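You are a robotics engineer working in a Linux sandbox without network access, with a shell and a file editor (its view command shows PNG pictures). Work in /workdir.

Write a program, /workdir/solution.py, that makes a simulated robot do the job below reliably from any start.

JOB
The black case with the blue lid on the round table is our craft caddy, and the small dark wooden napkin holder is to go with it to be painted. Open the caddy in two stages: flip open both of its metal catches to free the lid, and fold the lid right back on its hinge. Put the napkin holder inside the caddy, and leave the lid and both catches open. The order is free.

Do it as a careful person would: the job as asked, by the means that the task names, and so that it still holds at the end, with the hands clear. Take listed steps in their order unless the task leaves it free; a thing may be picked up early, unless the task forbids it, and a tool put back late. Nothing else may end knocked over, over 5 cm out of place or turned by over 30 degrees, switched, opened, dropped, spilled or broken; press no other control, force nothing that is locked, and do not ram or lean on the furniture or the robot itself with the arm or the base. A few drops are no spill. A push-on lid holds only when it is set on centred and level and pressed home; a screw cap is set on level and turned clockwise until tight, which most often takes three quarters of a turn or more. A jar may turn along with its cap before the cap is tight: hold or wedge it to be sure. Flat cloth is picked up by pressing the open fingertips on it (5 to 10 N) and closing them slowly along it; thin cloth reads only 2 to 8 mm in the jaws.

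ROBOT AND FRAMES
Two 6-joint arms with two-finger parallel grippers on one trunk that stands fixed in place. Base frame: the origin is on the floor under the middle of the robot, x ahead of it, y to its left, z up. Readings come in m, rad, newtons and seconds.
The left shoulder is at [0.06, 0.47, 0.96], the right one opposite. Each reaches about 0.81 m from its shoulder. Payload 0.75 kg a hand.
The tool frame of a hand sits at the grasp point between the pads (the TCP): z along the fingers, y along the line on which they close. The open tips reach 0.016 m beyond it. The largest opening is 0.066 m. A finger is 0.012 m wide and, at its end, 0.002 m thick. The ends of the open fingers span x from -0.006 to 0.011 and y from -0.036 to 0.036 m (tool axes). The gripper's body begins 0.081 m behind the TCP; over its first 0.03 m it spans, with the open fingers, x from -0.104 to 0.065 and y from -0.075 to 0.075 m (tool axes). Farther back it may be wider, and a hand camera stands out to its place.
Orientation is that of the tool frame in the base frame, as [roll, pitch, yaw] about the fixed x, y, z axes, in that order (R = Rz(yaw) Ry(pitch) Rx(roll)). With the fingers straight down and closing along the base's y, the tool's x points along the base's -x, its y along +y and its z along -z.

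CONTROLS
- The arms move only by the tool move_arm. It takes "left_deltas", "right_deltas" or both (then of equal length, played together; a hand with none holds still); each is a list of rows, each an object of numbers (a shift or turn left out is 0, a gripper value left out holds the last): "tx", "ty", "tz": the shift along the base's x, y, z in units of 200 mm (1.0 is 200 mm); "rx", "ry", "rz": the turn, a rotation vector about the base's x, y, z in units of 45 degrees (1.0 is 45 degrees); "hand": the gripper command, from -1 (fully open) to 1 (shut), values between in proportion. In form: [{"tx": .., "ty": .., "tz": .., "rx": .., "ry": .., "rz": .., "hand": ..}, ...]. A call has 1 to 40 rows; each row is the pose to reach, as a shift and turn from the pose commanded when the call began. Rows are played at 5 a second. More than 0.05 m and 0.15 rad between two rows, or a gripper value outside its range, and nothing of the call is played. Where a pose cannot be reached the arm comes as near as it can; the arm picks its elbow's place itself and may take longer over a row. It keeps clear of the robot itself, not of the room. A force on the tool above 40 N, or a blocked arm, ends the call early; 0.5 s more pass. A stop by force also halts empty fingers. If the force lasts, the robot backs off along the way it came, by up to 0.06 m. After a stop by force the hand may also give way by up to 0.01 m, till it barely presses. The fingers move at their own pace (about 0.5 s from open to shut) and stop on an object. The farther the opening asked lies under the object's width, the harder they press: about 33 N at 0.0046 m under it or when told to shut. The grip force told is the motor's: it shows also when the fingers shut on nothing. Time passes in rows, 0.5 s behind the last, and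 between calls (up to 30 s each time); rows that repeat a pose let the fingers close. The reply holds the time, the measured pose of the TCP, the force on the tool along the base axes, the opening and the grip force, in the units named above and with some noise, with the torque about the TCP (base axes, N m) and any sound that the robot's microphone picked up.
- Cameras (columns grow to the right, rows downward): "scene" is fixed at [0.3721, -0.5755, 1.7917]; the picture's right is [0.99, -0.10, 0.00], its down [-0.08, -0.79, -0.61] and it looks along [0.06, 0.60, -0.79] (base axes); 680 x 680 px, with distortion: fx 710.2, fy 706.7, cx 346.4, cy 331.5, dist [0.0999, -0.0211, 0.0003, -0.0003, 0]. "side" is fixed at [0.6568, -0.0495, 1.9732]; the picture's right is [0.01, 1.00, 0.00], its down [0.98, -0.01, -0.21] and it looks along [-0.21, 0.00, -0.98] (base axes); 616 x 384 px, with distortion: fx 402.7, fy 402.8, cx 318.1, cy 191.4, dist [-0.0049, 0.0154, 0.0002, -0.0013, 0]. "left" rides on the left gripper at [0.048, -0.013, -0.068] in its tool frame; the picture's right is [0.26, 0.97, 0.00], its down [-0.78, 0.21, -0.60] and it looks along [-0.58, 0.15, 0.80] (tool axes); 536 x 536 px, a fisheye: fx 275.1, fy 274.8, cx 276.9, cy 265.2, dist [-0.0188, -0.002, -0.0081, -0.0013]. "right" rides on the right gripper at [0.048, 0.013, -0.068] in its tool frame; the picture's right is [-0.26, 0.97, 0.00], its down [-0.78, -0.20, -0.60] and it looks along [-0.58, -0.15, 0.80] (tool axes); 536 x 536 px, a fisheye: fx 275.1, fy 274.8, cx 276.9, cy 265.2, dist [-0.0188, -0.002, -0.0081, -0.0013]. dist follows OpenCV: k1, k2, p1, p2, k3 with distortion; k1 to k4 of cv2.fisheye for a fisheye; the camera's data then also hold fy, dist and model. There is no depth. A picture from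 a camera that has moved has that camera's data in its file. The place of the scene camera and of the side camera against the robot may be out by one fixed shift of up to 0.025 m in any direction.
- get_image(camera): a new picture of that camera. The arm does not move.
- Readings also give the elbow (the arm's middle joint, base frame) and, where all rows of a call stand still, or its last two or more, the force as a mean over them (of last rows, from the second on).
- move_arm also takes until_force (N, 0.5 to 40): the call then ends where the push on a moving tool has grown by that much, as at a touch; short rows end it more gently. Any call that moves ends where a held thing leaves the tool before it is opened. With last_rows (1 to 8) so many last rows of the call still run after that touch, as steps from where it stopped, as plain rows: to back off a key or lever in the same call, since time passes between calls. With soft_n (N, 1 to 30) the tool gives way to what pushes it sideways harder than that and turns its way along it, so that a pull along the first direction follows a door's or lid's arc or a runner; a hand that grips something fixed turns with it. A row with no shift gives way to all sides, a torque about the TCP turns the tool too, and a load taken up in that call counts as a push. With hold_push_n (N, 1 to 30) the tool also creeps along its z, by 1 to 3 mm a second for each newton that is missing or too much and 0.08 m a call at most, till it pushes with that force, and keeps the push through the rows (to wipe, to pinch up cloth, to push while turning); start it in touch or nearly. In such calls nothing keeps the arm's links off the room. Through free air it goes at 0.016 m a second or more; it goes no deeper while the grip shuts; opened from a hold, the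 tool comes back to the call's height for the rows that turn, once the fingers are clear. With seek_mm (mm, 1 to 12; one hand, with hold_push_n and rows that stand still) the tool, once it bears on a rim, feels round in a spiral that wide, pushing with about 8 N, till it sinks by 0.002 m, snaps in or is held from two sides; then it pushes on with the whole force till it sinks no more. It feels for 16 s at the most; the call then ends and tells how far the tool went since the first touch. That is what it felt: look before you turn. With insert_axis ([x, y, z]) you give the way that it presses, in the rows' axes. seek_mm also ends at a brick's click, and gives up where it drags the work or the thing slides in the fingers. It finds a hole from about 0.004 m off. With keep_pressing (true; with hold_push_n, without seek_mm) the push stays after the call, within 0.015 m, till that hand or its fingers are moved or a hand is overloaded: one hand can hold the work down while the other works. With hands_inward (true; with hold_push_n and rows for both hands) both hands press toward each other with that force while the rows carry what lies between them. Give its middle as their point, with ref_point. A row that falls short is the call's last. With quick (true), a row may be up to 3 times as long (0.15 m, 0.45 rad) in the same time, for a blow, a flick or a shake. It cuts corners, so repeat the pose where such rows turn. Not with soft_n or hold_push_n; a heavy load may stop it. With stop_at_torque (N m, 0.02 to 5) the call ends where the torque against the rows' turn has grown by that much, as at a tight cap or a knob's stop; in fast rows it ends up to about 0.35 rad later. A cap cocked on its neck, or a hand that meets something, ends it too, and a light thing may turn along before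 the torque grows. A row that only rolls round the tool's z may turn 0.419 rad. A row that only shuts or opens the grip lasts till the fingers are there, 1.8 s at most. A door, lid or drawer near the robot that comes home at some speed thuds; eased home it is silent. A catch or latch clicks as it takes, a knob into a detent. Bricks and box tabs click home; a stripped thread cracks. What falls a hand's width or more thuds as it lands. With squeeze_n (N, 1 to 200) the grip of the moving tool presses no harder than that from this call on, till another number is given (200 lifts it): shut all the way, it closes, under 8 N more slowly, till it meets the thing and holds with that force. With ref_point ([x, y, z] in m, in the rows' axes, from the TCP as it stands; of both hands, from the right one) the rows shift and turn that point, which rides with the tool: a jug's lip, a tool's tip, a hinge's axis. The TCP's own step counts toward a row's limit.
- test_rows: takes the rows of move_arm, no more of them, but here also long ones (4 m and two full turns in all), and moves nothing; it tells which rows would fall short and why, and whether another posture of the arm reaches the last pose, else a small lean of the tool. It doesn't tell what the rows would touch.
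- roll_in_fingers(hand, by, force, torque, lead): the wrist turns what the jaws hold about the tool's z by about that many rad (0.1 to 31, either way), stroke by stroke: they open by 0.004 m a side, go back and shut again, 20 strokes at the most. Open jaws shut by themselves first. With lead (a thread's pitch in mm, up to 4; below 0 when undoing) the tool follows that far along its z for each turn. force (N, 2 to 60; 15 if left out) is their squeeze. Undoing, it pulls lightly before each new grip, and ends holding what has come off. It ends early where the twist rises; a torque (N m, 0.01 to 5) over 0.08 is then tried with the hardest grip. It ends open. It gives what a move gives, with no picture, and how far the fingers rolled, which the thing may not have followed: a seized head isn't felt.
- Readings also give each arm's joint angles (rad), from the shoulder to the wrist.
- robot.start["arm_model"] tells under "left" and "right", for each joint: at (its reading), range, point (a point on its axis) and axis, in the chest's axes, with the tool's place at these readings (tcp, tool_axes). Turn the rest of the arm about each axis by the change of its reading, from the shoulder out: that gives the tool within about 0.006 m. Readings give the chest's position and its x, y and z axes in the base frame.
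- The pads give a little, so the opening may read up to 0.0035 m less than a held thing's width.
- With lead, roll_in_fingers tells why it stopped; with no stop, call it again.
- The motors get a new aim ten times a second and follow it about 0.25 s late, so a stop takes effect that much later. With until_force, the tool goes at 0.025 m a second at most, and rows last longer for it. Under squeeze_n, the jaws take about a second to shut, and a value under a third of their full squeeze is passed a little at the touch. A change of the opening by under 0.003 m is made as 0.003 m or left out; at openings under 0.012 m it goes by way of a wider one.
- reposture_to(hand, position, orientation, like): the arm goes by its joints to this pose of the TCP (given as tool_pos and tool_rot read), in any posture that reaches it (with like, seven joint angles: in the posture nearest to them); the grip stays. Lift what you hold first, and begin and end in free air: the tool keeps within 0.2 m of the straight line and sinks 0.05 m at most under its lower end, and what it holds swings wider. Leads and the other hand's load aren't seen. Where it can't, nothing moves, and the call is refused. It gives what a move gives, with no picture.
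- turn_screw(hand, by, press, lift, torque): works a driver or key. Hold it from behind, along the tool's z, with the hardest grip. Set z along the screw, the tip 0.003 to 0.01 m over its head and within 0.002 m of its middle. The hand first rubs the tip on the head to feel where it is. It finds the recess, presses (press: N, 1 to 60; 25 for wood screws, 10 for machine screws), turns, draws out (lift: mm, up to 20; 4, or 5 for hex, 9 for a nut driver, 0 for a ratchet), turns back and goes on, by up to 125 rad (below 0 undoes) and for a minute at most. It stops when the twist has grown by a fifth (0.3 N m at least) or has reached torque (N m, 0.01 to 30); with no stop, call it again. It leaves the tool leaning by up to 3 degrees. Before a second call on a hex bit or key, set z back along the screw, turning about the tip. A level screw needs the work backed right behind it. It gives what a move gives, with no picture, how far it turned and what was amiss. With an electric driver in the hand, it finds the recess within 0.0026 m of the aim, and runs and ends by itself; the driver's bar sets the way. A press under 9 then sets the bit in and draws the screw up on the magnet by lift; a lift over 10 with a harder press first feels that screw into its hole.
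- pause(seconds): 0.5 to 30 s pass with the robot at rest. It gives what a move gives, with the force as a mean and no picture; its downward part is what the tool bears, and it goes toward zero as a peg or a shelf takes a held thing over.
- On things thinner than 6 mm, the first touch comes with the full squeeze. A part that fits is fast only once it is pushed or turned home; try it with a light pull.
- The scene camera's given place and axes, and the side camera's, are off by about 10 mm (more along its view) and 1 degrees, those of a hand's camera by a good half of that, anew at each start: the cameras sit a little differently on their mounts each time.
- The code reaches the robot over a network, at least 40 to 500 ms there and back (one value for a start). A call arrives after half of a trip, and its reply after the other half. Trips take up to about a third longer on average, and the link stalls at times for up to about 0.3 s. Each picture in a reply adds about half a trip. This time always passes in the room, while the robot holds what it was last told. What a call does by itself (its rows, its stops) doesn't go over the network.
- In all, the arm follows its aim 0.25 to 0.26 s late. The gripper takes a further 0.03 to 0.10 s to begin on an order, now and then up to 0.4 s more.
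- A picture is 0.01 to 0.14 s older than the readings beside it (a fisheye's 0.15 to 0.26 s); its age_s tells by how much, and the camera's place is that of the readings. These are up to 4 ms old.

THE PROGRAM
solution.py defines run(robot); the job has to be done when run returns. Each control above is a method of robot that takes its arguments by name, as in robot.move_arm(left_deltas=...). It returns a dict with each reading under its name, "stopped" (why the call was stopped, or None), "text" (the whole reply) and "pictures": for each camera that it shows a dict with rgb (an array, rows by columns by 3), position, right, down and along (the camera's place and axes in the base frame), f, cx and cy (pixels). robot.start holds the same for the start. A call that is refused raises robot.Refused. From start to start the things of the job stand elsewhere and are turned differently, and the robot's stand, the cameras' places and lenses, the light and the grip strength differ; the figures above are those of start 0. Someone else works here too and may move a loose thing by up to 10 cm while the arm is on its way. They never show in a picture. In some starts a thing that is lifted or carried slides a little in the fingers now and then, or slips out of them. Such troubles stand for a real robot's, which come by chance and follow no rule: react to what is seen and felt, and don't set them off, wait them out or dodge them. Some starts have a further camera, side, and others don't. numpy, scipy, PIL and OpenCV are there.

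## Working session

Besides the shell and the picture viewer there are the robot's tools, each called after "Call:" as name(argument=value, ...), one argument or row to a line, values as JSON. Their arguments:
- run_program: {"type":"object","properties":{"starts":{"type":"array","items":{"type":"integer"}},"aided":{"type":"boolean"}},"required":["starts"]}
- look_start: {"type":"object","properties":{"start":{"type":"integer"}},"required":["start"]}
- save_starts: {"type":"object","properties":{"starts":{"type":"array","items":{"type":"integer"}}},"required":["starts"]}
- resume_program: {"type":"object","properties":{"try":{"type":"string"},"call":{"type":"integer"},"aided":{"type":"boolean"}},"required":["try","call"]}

Start 0 reads:
time: 0.0
left_tool_pos: [0.3003, 0.4699, 1.1578]
left_tool_rot: [-3.14, -0.007, -3.14]
left_ft_force: [0.0, 0.7, -1.0]
left_ft_torque: [-0.03, -0.06, 0.01]
left_width: 0.0659
left_grip_force: 0.0
left_joint angles: [-0.002, -0.337, 0.0, 1.587, 0.002, 1.899, 0.0]
left_elbow: [0.0169, 0.4699, 1.263]
right_tool_pos: [0.3004, -0.4701, 1.1574]
right_tool_rot: [-3.14, -0.009, 3.14]
right_ft_force: [-0.2, 0.5, -0.9]
right_ft_torque: [0.0, 0.02, 0.0]
right_width: 0.0659
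right_grip_force: 0.0
right_joint angles: [0.002, -0.335, 0.0, 1.587, -0.002, 1.899, 0.002]
right_elbow: [0.017, -0.4697, 1.263]
chest position: [0.0001, 0.0, 0.96]
chest axes: [[1.0, 0.0, 0.0], [0.0, 1.0, 0.0], [0.0, 0.0, 1.0]]
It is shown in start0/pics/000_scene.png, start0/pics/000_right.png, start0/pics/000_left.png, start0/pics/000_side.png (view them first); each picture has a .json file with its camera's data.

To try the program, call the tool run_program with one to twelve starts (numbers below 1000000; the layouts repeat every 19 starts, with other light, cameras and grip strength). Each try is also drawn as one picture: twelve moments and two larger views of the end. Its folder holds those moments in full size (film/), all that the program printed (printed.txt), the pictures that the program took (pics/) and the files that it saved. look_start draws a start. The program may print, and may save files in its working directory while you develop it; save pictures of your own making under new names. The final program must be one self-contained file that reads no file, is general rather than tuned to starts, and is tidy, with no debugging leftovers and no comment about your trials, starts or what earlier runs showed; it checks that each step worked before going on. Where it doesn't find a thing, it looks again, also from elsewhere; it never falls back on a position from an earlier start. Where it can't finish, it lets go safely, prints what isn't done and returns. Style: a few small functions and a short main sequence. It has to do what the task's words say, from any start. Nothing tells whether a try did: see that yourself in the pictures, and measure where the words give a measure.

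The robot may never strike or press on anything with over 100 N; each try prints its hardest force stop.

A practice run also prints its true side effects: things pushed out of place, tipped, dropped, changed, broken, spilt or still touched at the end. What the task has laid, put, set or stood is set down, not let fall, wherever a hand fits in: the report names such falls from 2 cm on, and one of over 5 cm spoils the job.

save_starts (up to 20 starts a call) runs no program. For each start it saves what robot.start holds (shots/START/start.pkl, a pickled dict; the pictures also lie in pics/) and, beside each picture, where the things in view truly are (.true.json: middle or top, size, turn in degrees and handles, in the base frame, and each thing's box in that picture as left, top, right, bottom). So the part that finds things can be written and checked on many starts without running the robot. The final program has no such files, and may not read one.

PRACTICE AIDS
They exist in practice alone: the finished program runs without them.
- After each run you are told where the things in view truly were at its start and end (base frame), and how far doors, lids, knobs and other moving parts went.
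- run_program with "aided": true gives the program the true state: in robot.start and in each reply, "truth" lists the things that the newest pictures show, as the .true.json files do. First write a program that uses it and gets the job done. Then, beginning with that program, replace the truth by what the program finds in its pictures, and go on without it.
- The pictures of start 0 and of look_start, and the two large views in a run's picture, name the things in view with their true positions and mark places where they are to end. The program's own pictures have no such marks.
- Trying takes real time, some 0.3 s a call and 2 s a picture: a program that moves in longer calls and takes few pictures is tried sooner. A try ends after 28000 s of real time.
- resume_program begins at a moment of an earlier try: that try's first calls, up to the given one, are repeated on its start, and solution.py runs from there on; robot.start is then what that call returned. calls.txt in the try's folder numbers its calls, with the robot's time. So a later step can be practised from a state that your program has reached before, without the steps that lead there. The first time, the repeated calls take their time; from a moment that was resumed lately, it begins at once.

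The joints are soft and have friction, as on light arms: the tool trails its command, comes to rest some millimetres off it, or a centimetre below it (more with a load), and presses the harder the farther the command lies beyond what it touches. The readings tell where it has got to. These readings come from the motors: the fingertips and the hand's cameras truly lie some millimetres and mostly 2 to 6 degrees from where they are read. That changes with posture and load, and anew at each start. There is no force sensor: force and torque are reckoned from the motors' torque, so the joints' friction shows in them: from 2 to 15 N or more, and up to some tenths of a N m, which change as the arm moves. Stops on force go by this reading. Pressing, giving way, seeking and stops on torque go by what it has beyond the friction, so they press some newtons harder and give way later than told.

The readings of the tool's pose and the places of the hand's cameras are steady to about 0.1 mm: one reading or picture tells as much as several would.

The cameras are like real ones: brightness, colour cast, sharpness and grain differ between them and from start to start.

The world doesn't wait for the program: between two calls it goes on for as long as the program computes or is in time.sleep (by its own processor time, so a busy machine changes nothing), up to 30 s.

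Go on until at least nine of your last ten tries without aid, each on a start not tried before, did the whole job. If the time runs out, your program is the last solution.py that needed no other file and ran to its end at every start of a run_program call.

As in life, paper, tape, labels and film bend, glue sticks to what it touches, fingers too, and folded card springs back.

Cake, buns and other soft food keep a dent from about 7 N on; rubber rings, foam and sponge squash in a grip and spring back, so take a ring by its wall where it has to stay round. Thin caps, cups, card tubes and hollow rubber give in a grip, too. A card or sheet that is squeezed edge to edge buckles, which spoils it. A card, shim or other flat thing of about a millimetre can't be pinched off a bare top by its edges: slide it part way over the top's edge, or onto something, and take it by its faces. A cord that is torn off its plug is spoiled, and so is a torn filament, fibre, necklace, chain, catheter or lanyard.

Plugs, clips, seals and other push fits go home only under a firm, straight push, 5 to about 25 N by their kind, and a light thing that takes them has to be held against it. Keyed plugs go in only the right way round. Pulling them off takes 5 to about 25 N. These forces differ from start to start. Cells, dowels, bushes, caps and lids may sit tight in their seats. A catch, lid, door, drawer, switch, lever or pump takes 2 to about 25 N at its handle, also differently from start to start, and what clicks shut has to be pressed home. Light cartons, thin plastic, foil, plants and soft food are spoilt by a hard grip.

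```bash
cd /workdir; ls -laR . | head -50; for f in start0/pics/*.json; do echo $f; cat $f; echo; done; nproc; free -g
```

```text
.:
total 16
drwxr-xr-x  4 agent agent 4096 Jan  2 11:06 .
drwxr-xr-x 22 root  root  4096 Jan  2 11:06 ..
drwxr-xr-x  2 agent agent 4096 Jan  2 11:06 pics
drwxr-xr-x  3 agent agent 4096 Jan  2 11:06 start0

./pics:
total 8
drwxr-xr-x 2 agent agent 4096 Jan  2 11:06 .
drwxr-xr-x 4 agent agent 4096 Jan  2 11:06 ..

./start0:
total 12
drwxr-xr-x 3 agent agent 4096 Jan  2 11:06 .
drwxr-xr-x 4 agent agent 4096 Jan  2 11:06 ..
drwxr-xr-x 2 agent agent 4096 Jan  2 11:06 pics

./start0/pics:
total 1608
drwxr-xr-x 2 agent agent   4096 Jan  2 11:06 .
drwxr-xr-x 3 agent agent   4096 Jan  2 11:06 ..
-rw-r--r-- 1 agent agent    274 Jan  1  1970 000_left.json
-rw-r--r-- 1 agent agent 381762 Jan  1  1970 000_left.png
-rw-r--r-- 1 agent agent    277 Jan  1  1970 000_right.json
-rw-r--r-- 1 agent agent 356100 Jan  1  1970 000_right.png
-rw-r--r-- 1 agent agent    278 Jan  1  1970 000_scene.json
-rw-r--r-- 1 agent agent 553768 Jan  1  1970 000_scene.png
-rw-r--r-- 1 agent agent    273 Jan  1  1970 000_side.json
-rw-r--r-- 1 agent agent 320973 Jan  1  1970 000_side.png
start0/pics/000_left.json
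{"position": [0.2519, 0.457, 1.2239], "right": [-0.2568, 0.9664, -0.0001], "down": [0.7791, 0.2071, 0.5917], "along": [0.5718, 0.152, -0.8062], "f": 275.1, "cx": 276.9, "cy": 265.2, "fy": 274.8, "dist": [-0.0188, -0.002, -0.0081, -0.0013], "model": "fisheye", "age_s": 0.21}
start0/pics/000_right.json
{"position": [0.2534, -0.4574, 1.2255], "right": [0.2572, 0.9664, -0.0033], "down": [0.78, -0.2055, 0.5911], "along": [0.5705, -0.1546, -0.8067], "f": 275.1, "cx": 276.9, "cy": 265.2, "fy": 274.8, "dist": [-0.0188, -0.002, -0.0081, -0.0013], "model": "fisheye", "age_s": 0.219}
start0/pics/000_scene.json
{"position": [0.3721, -0.5755, 1.7917], "right": [0.9945, -0.1049, 0.0], "down": [-0.0832, -0.7895, -0.6081], "along": [0.0638, 0.6047, -0.7939], "f": 710.2, "cx": 346.4, "cy": 331.5, "fy": 706.7, "dist": [0.0999, -0.0211, 0.0003, -0.0003, 0], "model": "radial", "age_s": 0.139}
start0/pics/000_side.json
{"position": [0.6568, -0.0495, 1.9732], "right": [0.0093, 1.0, 0.0], "down": [0.9771, -0.0091, -0.2125], "along": [-0.2125, 0.002, -0.9772], "f": 402.7, "cx": 318.1, "cy": 191.4, "fy": 402.8, "dist": [-0.0049, 0.0154, 0.0002, -0.0013, 0], "model": "radial", "age_s": 0.111}
2
               total        used        free      shared  buff/cache   available
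Mem:               3           0           3           0           0           3
Swap:              0           0           0
```

View /workdir/start0/pics/000_scene.png

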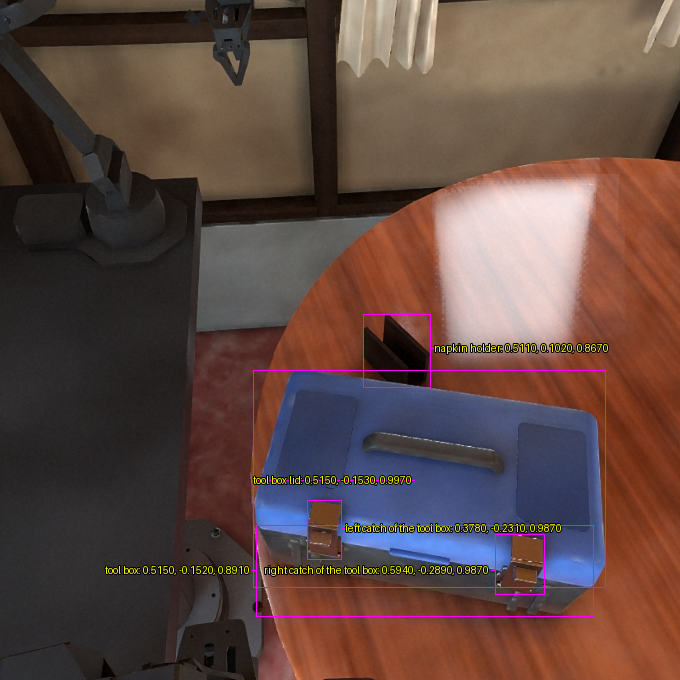

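View /workdir/start0/pics/000_right.png

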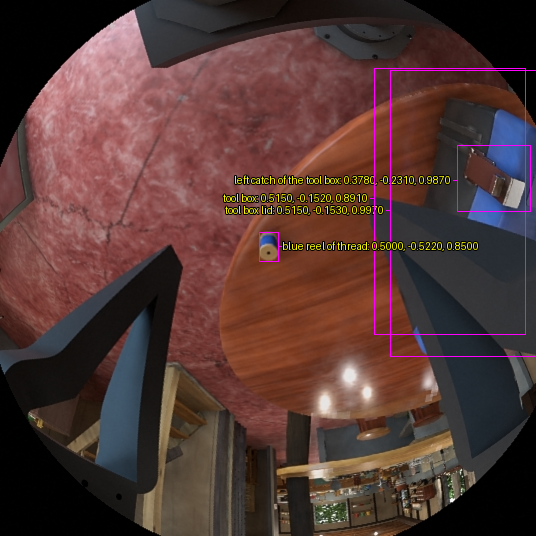

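View /workdir/start0/pics/000_left.png

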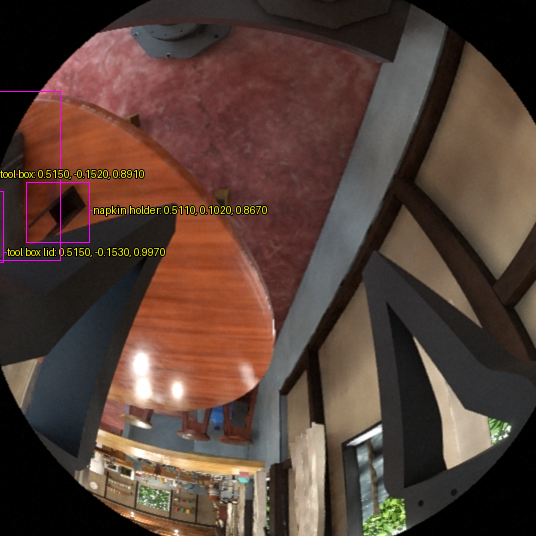

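View /workdir/start0/pics/000_side.png

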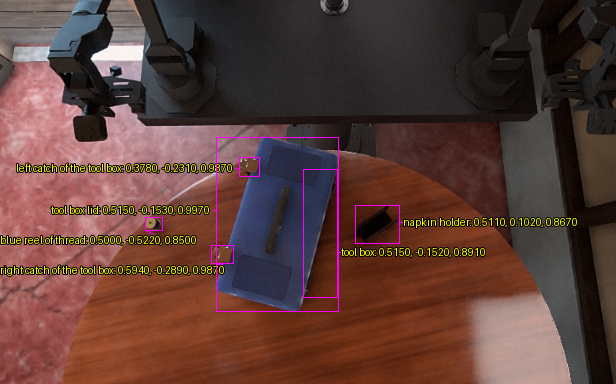

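Call:
save_starts(
  starts=[0,1,2,3,4,5,6,7,8,9,10,11,12,13,14,15,16,17,18],
)

```text
shots/0: start.pkl, pics/000_scene.true.json, pics/000_right.true.json, pics/000_left.true.json, pics/000_side.true.json
shots/1: start.pkl, pics/000_scene.true.json, pics/000_right.true.json, pics/000_left.true.json, pics/000_side.true.json
shots/2: start.pkl, pics/000_scene.true.json, pics/000_right.true.json, pics/000_left.true.json, pics/000_side.true.json
shots/3: start.pkl, pics/000_scene.true.json, pics/000_right.true.json, pics/000_left.true.json, pics/000_side.true.json
shots/4: start.pkl, pics/000_scene.true.json, pics/000_right.true.json, pics/000_left.true.json, pics/000_side.true.json
shots/5: start.pkl, pics/000_scene.true.json, pics/000_right.true.json, pics/000_left.true.json, pics/000_side.true.json
shots/6: start.pkl, pics/000_scene.true.json, pics/000_right.true.json, pics/000_left.true.json, pics/000_side.true.json
shots/7: start.pkl, pics/000_scene.true.json, pics/000_right.true.json, pics/000_left.true.json, pics/000_side.true.json
shots/8: start.pkl, pics/000_scene.true.json, pics/000_right.true.json, pics/000_left.true.json, pics/000_side.true.json
shots/9: start.pkl, pics/000_scene.true.json, pics/000_right.true.json, pics/000_left.true.json, pics/000_side.true.json
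shots/10: start.pkl, pics/000_scene.true.json, pics/000_right.true.json, pics/000_left.true.json, pics/000_side.true.json
shots/11: start.pkl, pics/000_scene.true.json, pics/000_right.true.json, pics/000_left.true.json, pics/000_side.true.json
shots/12: start.pkl, pics/000_scene.true.json, pics/000_right.true.json, pics/000_left.true.json, pics/000_side.true.json
shots/13: start.pkl, pics/000_scene.true.json, pics/000_right.true.json, pics/000_left.true.json, pics/000_side.true.json
shots/14: start.pkl, pics/000_scene.true.json, pics/000_right.true.json, pics/000_left.true.json, pics/000_side.true.json
shots/15: start.pkl, pics/000_scene.true.json, pics/000_right.true.json, pics/000_left.true.json, pics/000_side.true.json
shots/16: start.pkl, pics/000_scene.true.json, pics/000_right.true.json, pics/000_left.true.json, pics/000_side.true.json
shots/17: start.pkl, pics/000_scene.true.json, pics/000_right.true.json, pics/000_left.true.json, pics/000_side.true.json
shots/18: start.pkl, pics/000_scene.true.json, pics/000_right.true.json, pics/000_left.true.json, pics/000_side.true.json
```

```bash
cd /workdir; ls -R . | head -60; python3 -c "import cv2, scipy, numpy, sys; print(cv2.__version__, scipy.__version__, numpy.__version__, sys.version)"; pip list 2>/dev/null
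```

```text
.:
pics
shots
start0

./pics:

./shots:
0
1
10
11
12
13
14
15
16
17
18
2
3
4
5
6
7
8
9

./shots/0:
pics
start.pkl

./shots/0/pics:
000_left.json
000_left.png
000_left.true.json
000_right.json
000_right.png
000_right.true.json
000_scene.json
000_scene.png
000_scene.true.json
000_side.json
000_side.png
000_side.true.json

./shots/1:
pics
start.pkl

./shots/1/pics:
000_left.json
000_left.png
000_left.true.json
000_right.json
000_right.png
000_right.true.json
000_scene.json
000_scene.png
000_scene.true.json
4.12.0 1.16.1 2.3.5 3.13.15 (main, Aug  5 2026, 12:25:43) [GCC 15.3.0]
```

```bash
cd /workdir; cat shots/0/pics/000_scene.true.json; echo; cat shots/0/pics/000_side.true.json; echo; python3 -c "
import pickle
s=pickle.load(open('shots/0/start.pkl','rb'))
for k,v in s.items():
    if k=='pictures':
        for c,p in v.items(): print(c,{a:(b.shape if hasattr(b,'shape') and len(b.shape)>1 else b) for a,b in p.items()})
    else: print(k,repr(v))
"
```

```text
{"time_s": 0.0, "things": [{"name": "left catch of the tool box", "centre": [0.378, -0.231, 0.987], "handles": [[0.375, -0.243, 1.003]], "moves": "turns", "axis": [0.97, -0.26, 0.0], "pivot": [0.378, -0.231, 0.934], "now": -0.0, "shut_open": [0.0, 95.0], "box": [307, 500, 341, 559]}, {"name": "right catch of the tool box", "centre": [0.594, -0.289, 0.987], "handles": [[0.591, -0.301, 1.003]], "moves": "turns", "axis": [0.97, -0.26, 0.0], "pivot": [0.594, -0.289, 0.934], "now": -0.0, "shut_open": [0.0, 95.0], "box": [495, 534, 544, 594]}, {"name": "tool box lid", "centre": [0.515, -0.153, 0.997], "handles": [[0.487, -0.255, 0.96]], "moves": "turns", "axis": [-0.97, 0.26, 0.0], "pivot": [0.543, -0.05, 0.954], "now": -0.0, "shut_open": [0.0, 105.0], "box": [253, 370, 605, 587]}, {"name": "napkin holder", "centre":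 [0.511, 0.102, 0.867], "size": [0.1, 0.05, 0.075], "yaw": -57.0, "tilt": 0, "foot_top_z": [0.83, 0.905], "box": [363, 314, 430, 387]}, {"name": "tool box", "centre": [0.515, -0.152, 0.891], "size": [0.4, 0.208, 0.123], "yaw": -15.0, "tilt": 0, "foot_top_z": [0.83, 0.953], "box": [256, 525, 593, 616]}, {"name": "blue reel of thread", "centre": [0.5, -0.522, 0.85], "size": [0.03, 0.029, 0.04], "yaw": 90.0, "tilt": 0, "foot_top_z": [0.83, 0.87]}]}
{"time_s": 0.0, "things": [{"name": "left catch of the tool box", "centre": [0.378, -0.231, 0.987], "handles": [[0.375, -0.243, 1.003]], "moves": "turns", "axis": [0.97, -0.26, 0.0], "pivot": [0.378, -0.231, 0.934], "now": -0.0, "shut_open": [0.0, 95.0], "box": [239, 157, 259, 176]}, {"name": "right catch of the tool box", "centre": [0.594, -0.289, 0.987], "handles": [[0.591, -0.301, 1.003]], "moves": "turns", "axis": [0.97, -0.26, 0.0], "pivot": [0.594, -0.289, 0.934], "now": -0.0, "shut_open": [0.0, 95.0], "box": [211, 245, 233, 263]}, {"name": "tool box lid", "centre": [0.515, -0.153, 0.997], "handles": [[0.487, -0.255, 0.96]], "moves": "turns", "axis": [-0.97, 0.26, 0.0], "pivot": [0.543, -0.05, 0.954], "now": -0.0, "shut_open": [0.0, 105.0], "box": [216, 137, 338, 311]}, {"name": "napkin holder", "centre": [0.511, 0.102, 0.867], "size": [0.1, 0.05, 0.075], "yaw": -57.0, "tilt": 0, "foot_top_z": [0.83, 0.905], "box": [355, 205, 399, 243]}, {"name": "tool box", "centre": [0.515, -0.152, 0.891], "size": [0.4, 0.208, 0.123], "yaw": -15.0, "tilt": 0, "foot_top_z": [0.83, 0.953], "box": [303, 169, 337, 297]}, {"name": "blue reel of thread", "centre": [0.5, -0.522, 0.85], "size": [0.03, 0.029, 0.04], "yaw": 90.0, "tilt": 0, "foot_top_z": [0.83, 0.87], "box": [145, 217, 162, 230]}]}
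stopped None
text 'time: 0.0\nleft_tool_pos: [0.3003, 0.4699, 1.1578]\nleft_tool_rot: [-3.14, -0.007, -3.14]\nleft_ft_force: [0.0, 0.7, -1.0]\nleft_ft_torque: [-0.03, -0.06, 0.01]\nleft_width: 0.0659\nleft_grip_force: 0.0\nleft_joint angles: [-0.002, -0.337, 0.0, 1.587, 0.002, 1.899, 0.0]\nleft_elbow: [0.0169, 0.4699, 1.263]\nright_tool_pos: [0.3004, -0.4701, 1.1574]\nright_tool_rot: [-3.14, -0.009, 3.14]\nright_ft_force: [-0.2, 0.5, -0.9]\nright_ft_torque: [0.0, 0.02, 0.0]\nright_width: 0.0659\nright_grip_force: 0.0\nright_joint angles: [0.002, -0.335, 0.0, 1.587, -0.002, 1.899, 0.002]\nright_elbow: [0.017, -0.4697, 1.263]\nchest position: [0.0001, 0.0, 0.96]\nchest axes: [[1.0, 0.0, 0.0], [0.0, 1.0, 0.0], [0.0, 0.0, 1.0]]'
time 0.0
left_tool_pos [0.3003, 0.4699, 1.1578]
left_tool_rot [-3.14, -0.007, -3.14]
left_ft_force [0.0, 0.7, -1.0]
left_ft_torque [-0.03, -0.06, 0.01]
left_width 0.0659
left_grip_force 0.0
left_joint angles [-0.002, -0.337, 0.0, 1.587, 0.002, 1.899, 0.0]
left_elbow [0.0169, 0.4699, 1.263]
right_tool_pos [0.3004, -0.4701, 1.1574]
right_tool_rot [-3.14, -0.009, 3.14]
right_ft_force [-0.2, 0.5, -0.9]
right_ft_torque [0.0, 0.02, 0.0]
right_width 0.0659
right_grip_force 0.0
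right_joint angles [0.002, -0.335, 0.0, 1.587, -0.002, 1.899, 0.002]
right_elbow [0.017, -0.4697, 1.263]
chest position [0.0001, 0.0, 0.96]
chest axes [[1.0, 0.0, 0.0], [0.0, 1.0, 0.0], [0.0, 0.0, 1.0]]
scene {'position': array([ 0.3721, -0.5755,  1.7917]), 'right': array([ 0.9945, -0.1049,  0.    ]), 'down': array([-0.0832, -0.7895, -0.6081]), 'along': array([ 0.0638,  0.6047, -0.7939]), 'f': 710.2, 'cx': 346.4, 'cy': 331.5, 'fy': 706.7, 'dist': array([ 0.0999, -0.0211,  0.0003, -0.0003,  0.    ]), 'model': 'radial', 'age_s': 0.139, 'rgb': (680, 680, 3)}
right {'position': array([ 0.2534, -0.4574,  1.2255]), 'right': array([ 0.2572,  0.9664, -0.0033]), 'down': array([ 0.78  , -0.2055,  0.5911]), 'along': array([ 0.5705, -0.1546, -0.8067]), 'f': 275.1, 'cx': 276.9, 'cy': 265.2, 'fy': 274.8, 'dist': array([-0.0188, -0.002 , -0.0081, -0.0013]), 'model': 'fisheye', 'age_s': 0.219, 'rgb': (536, 536, 3)}
left {'position': array([0.2519, 0.457 , 1.2239]), 'right': array([-2.568e-01,  9.664e-01, -1.000e-04]), 'down': array([0.7791, 0.2071, 0.5917]), 'along': array([ 0.5718,  0.152 , -0.8062]), 'f': 275.1, 'cx': 276.9, 'cy': 265.2, 'fy': 274.8, 'dist': array([-0.0188, -0.002 , -0.0081, -0.0013]), 'model': 'fisheye', 'age_s': 0.21, 'rgb': (536, 536, 3)}
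side {'position': array([ 0.6568, -0.0495,  1.9732]), 'right': array([0.0093, 1.    , 0.    ]), 'down': array([ 0.9771, -0.0091, -0.2125]), 'along': array([-0.2125,  0.002 , -0.9772]), 'f': 402.7, 'cx': 318.1, 'cy': 191.4, 'fy': 402.8, 'dist': array([-0.0049,  0.0154,  0.0002, -0.0013,  0.    ]), 'model': 'radial', 'age_s': 0.111, 'rgb': (384, 616, 3)}
arm_model {'left': {'at': [-0.00192, -0.3365, 0.0, 1.58616, 0.00227, 1.89944, -0.00087], 'range': [[-3.05433, 3.05433], [-1.81514, 1.22173], [0.0, 0.0], [0.03491, 3.10669], [-3.05433, 3.05433], [-1.8326, 2.19911], [-3.05433, 3.05433]], 'point': [[0.06, 0.47, -0.0481], [0.06, 0.47, 0.0], [0.06, 0.47, 0.0], [0.0171, 0.4699, 0.3028], [0.2069, 0.4703, 0.366], [0.3018, 0.4705, 0.3975], [0.301, 0.4702, 0.2928]], 'axis': [[0.0, 0.0, -1.0], [-0.0019, 1.0, 0.0], [0.0, 0.0, 0.0], [-0.0019, 1.0, 0.0], [-0.9489, -0.0018, -0.3157], [-0.0011, 1.0, -0.0022], [0.0074, 0.0022, 1.0]], 'slides': [False, False, False, False, False, False, False], 'tcp': [0.3004, 0.47, 0.1978], 'tool_axes': [[-1.0, -0.0011, 0.0066], [-0.0011, 1.0, -0.0022], [-0.0066, -0.0022, -1.0]]}, 'right': {'at': [0.00175, -0.33598, 0.0, 1.5872, -0.00209, 1.89944, 0.0014], 'range': [[-3.05433, 3.05433], [-1.81514, 1.22173], [0.0, 0.0], [0.03491, 3.10669], [-3.05433, 3.05433], [-1.8326, 2.19911], [-3.05433, 3.05433]], 'point': [[0.06, -0.47, -0.048], [0.06, -0.47, 0.0], [0.06, -0.47, 0.0], [0.0173, -0.4701, 0.3029], [0.2072, -0.4697, 0.3657], [0.3021, -0.4696, 0.3971], [0.3012, -0.4698, 0.2924]], 'axis': [[0.0, 0.0, 1.0], [-0.0018, 1.0, 0.0], [0.0, 0.0, 0.0], [-0.0018, 1.0, 0.0], [0.9494, 0.0017, 0.3141], [-0.0011, 1.0, -0.0019], [-0.0092, -0.0019, -1.0]], 'slides': [False, False, False, False, False, False, False], 'tcp': [0.3004, -0.47, 0.1974], 'tool_axes': [[-1.0, 0.0011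, 0.0084], [0.0011, 1.0, -0.002], [-0.0084, -0.0019, -1.0]]}}
```

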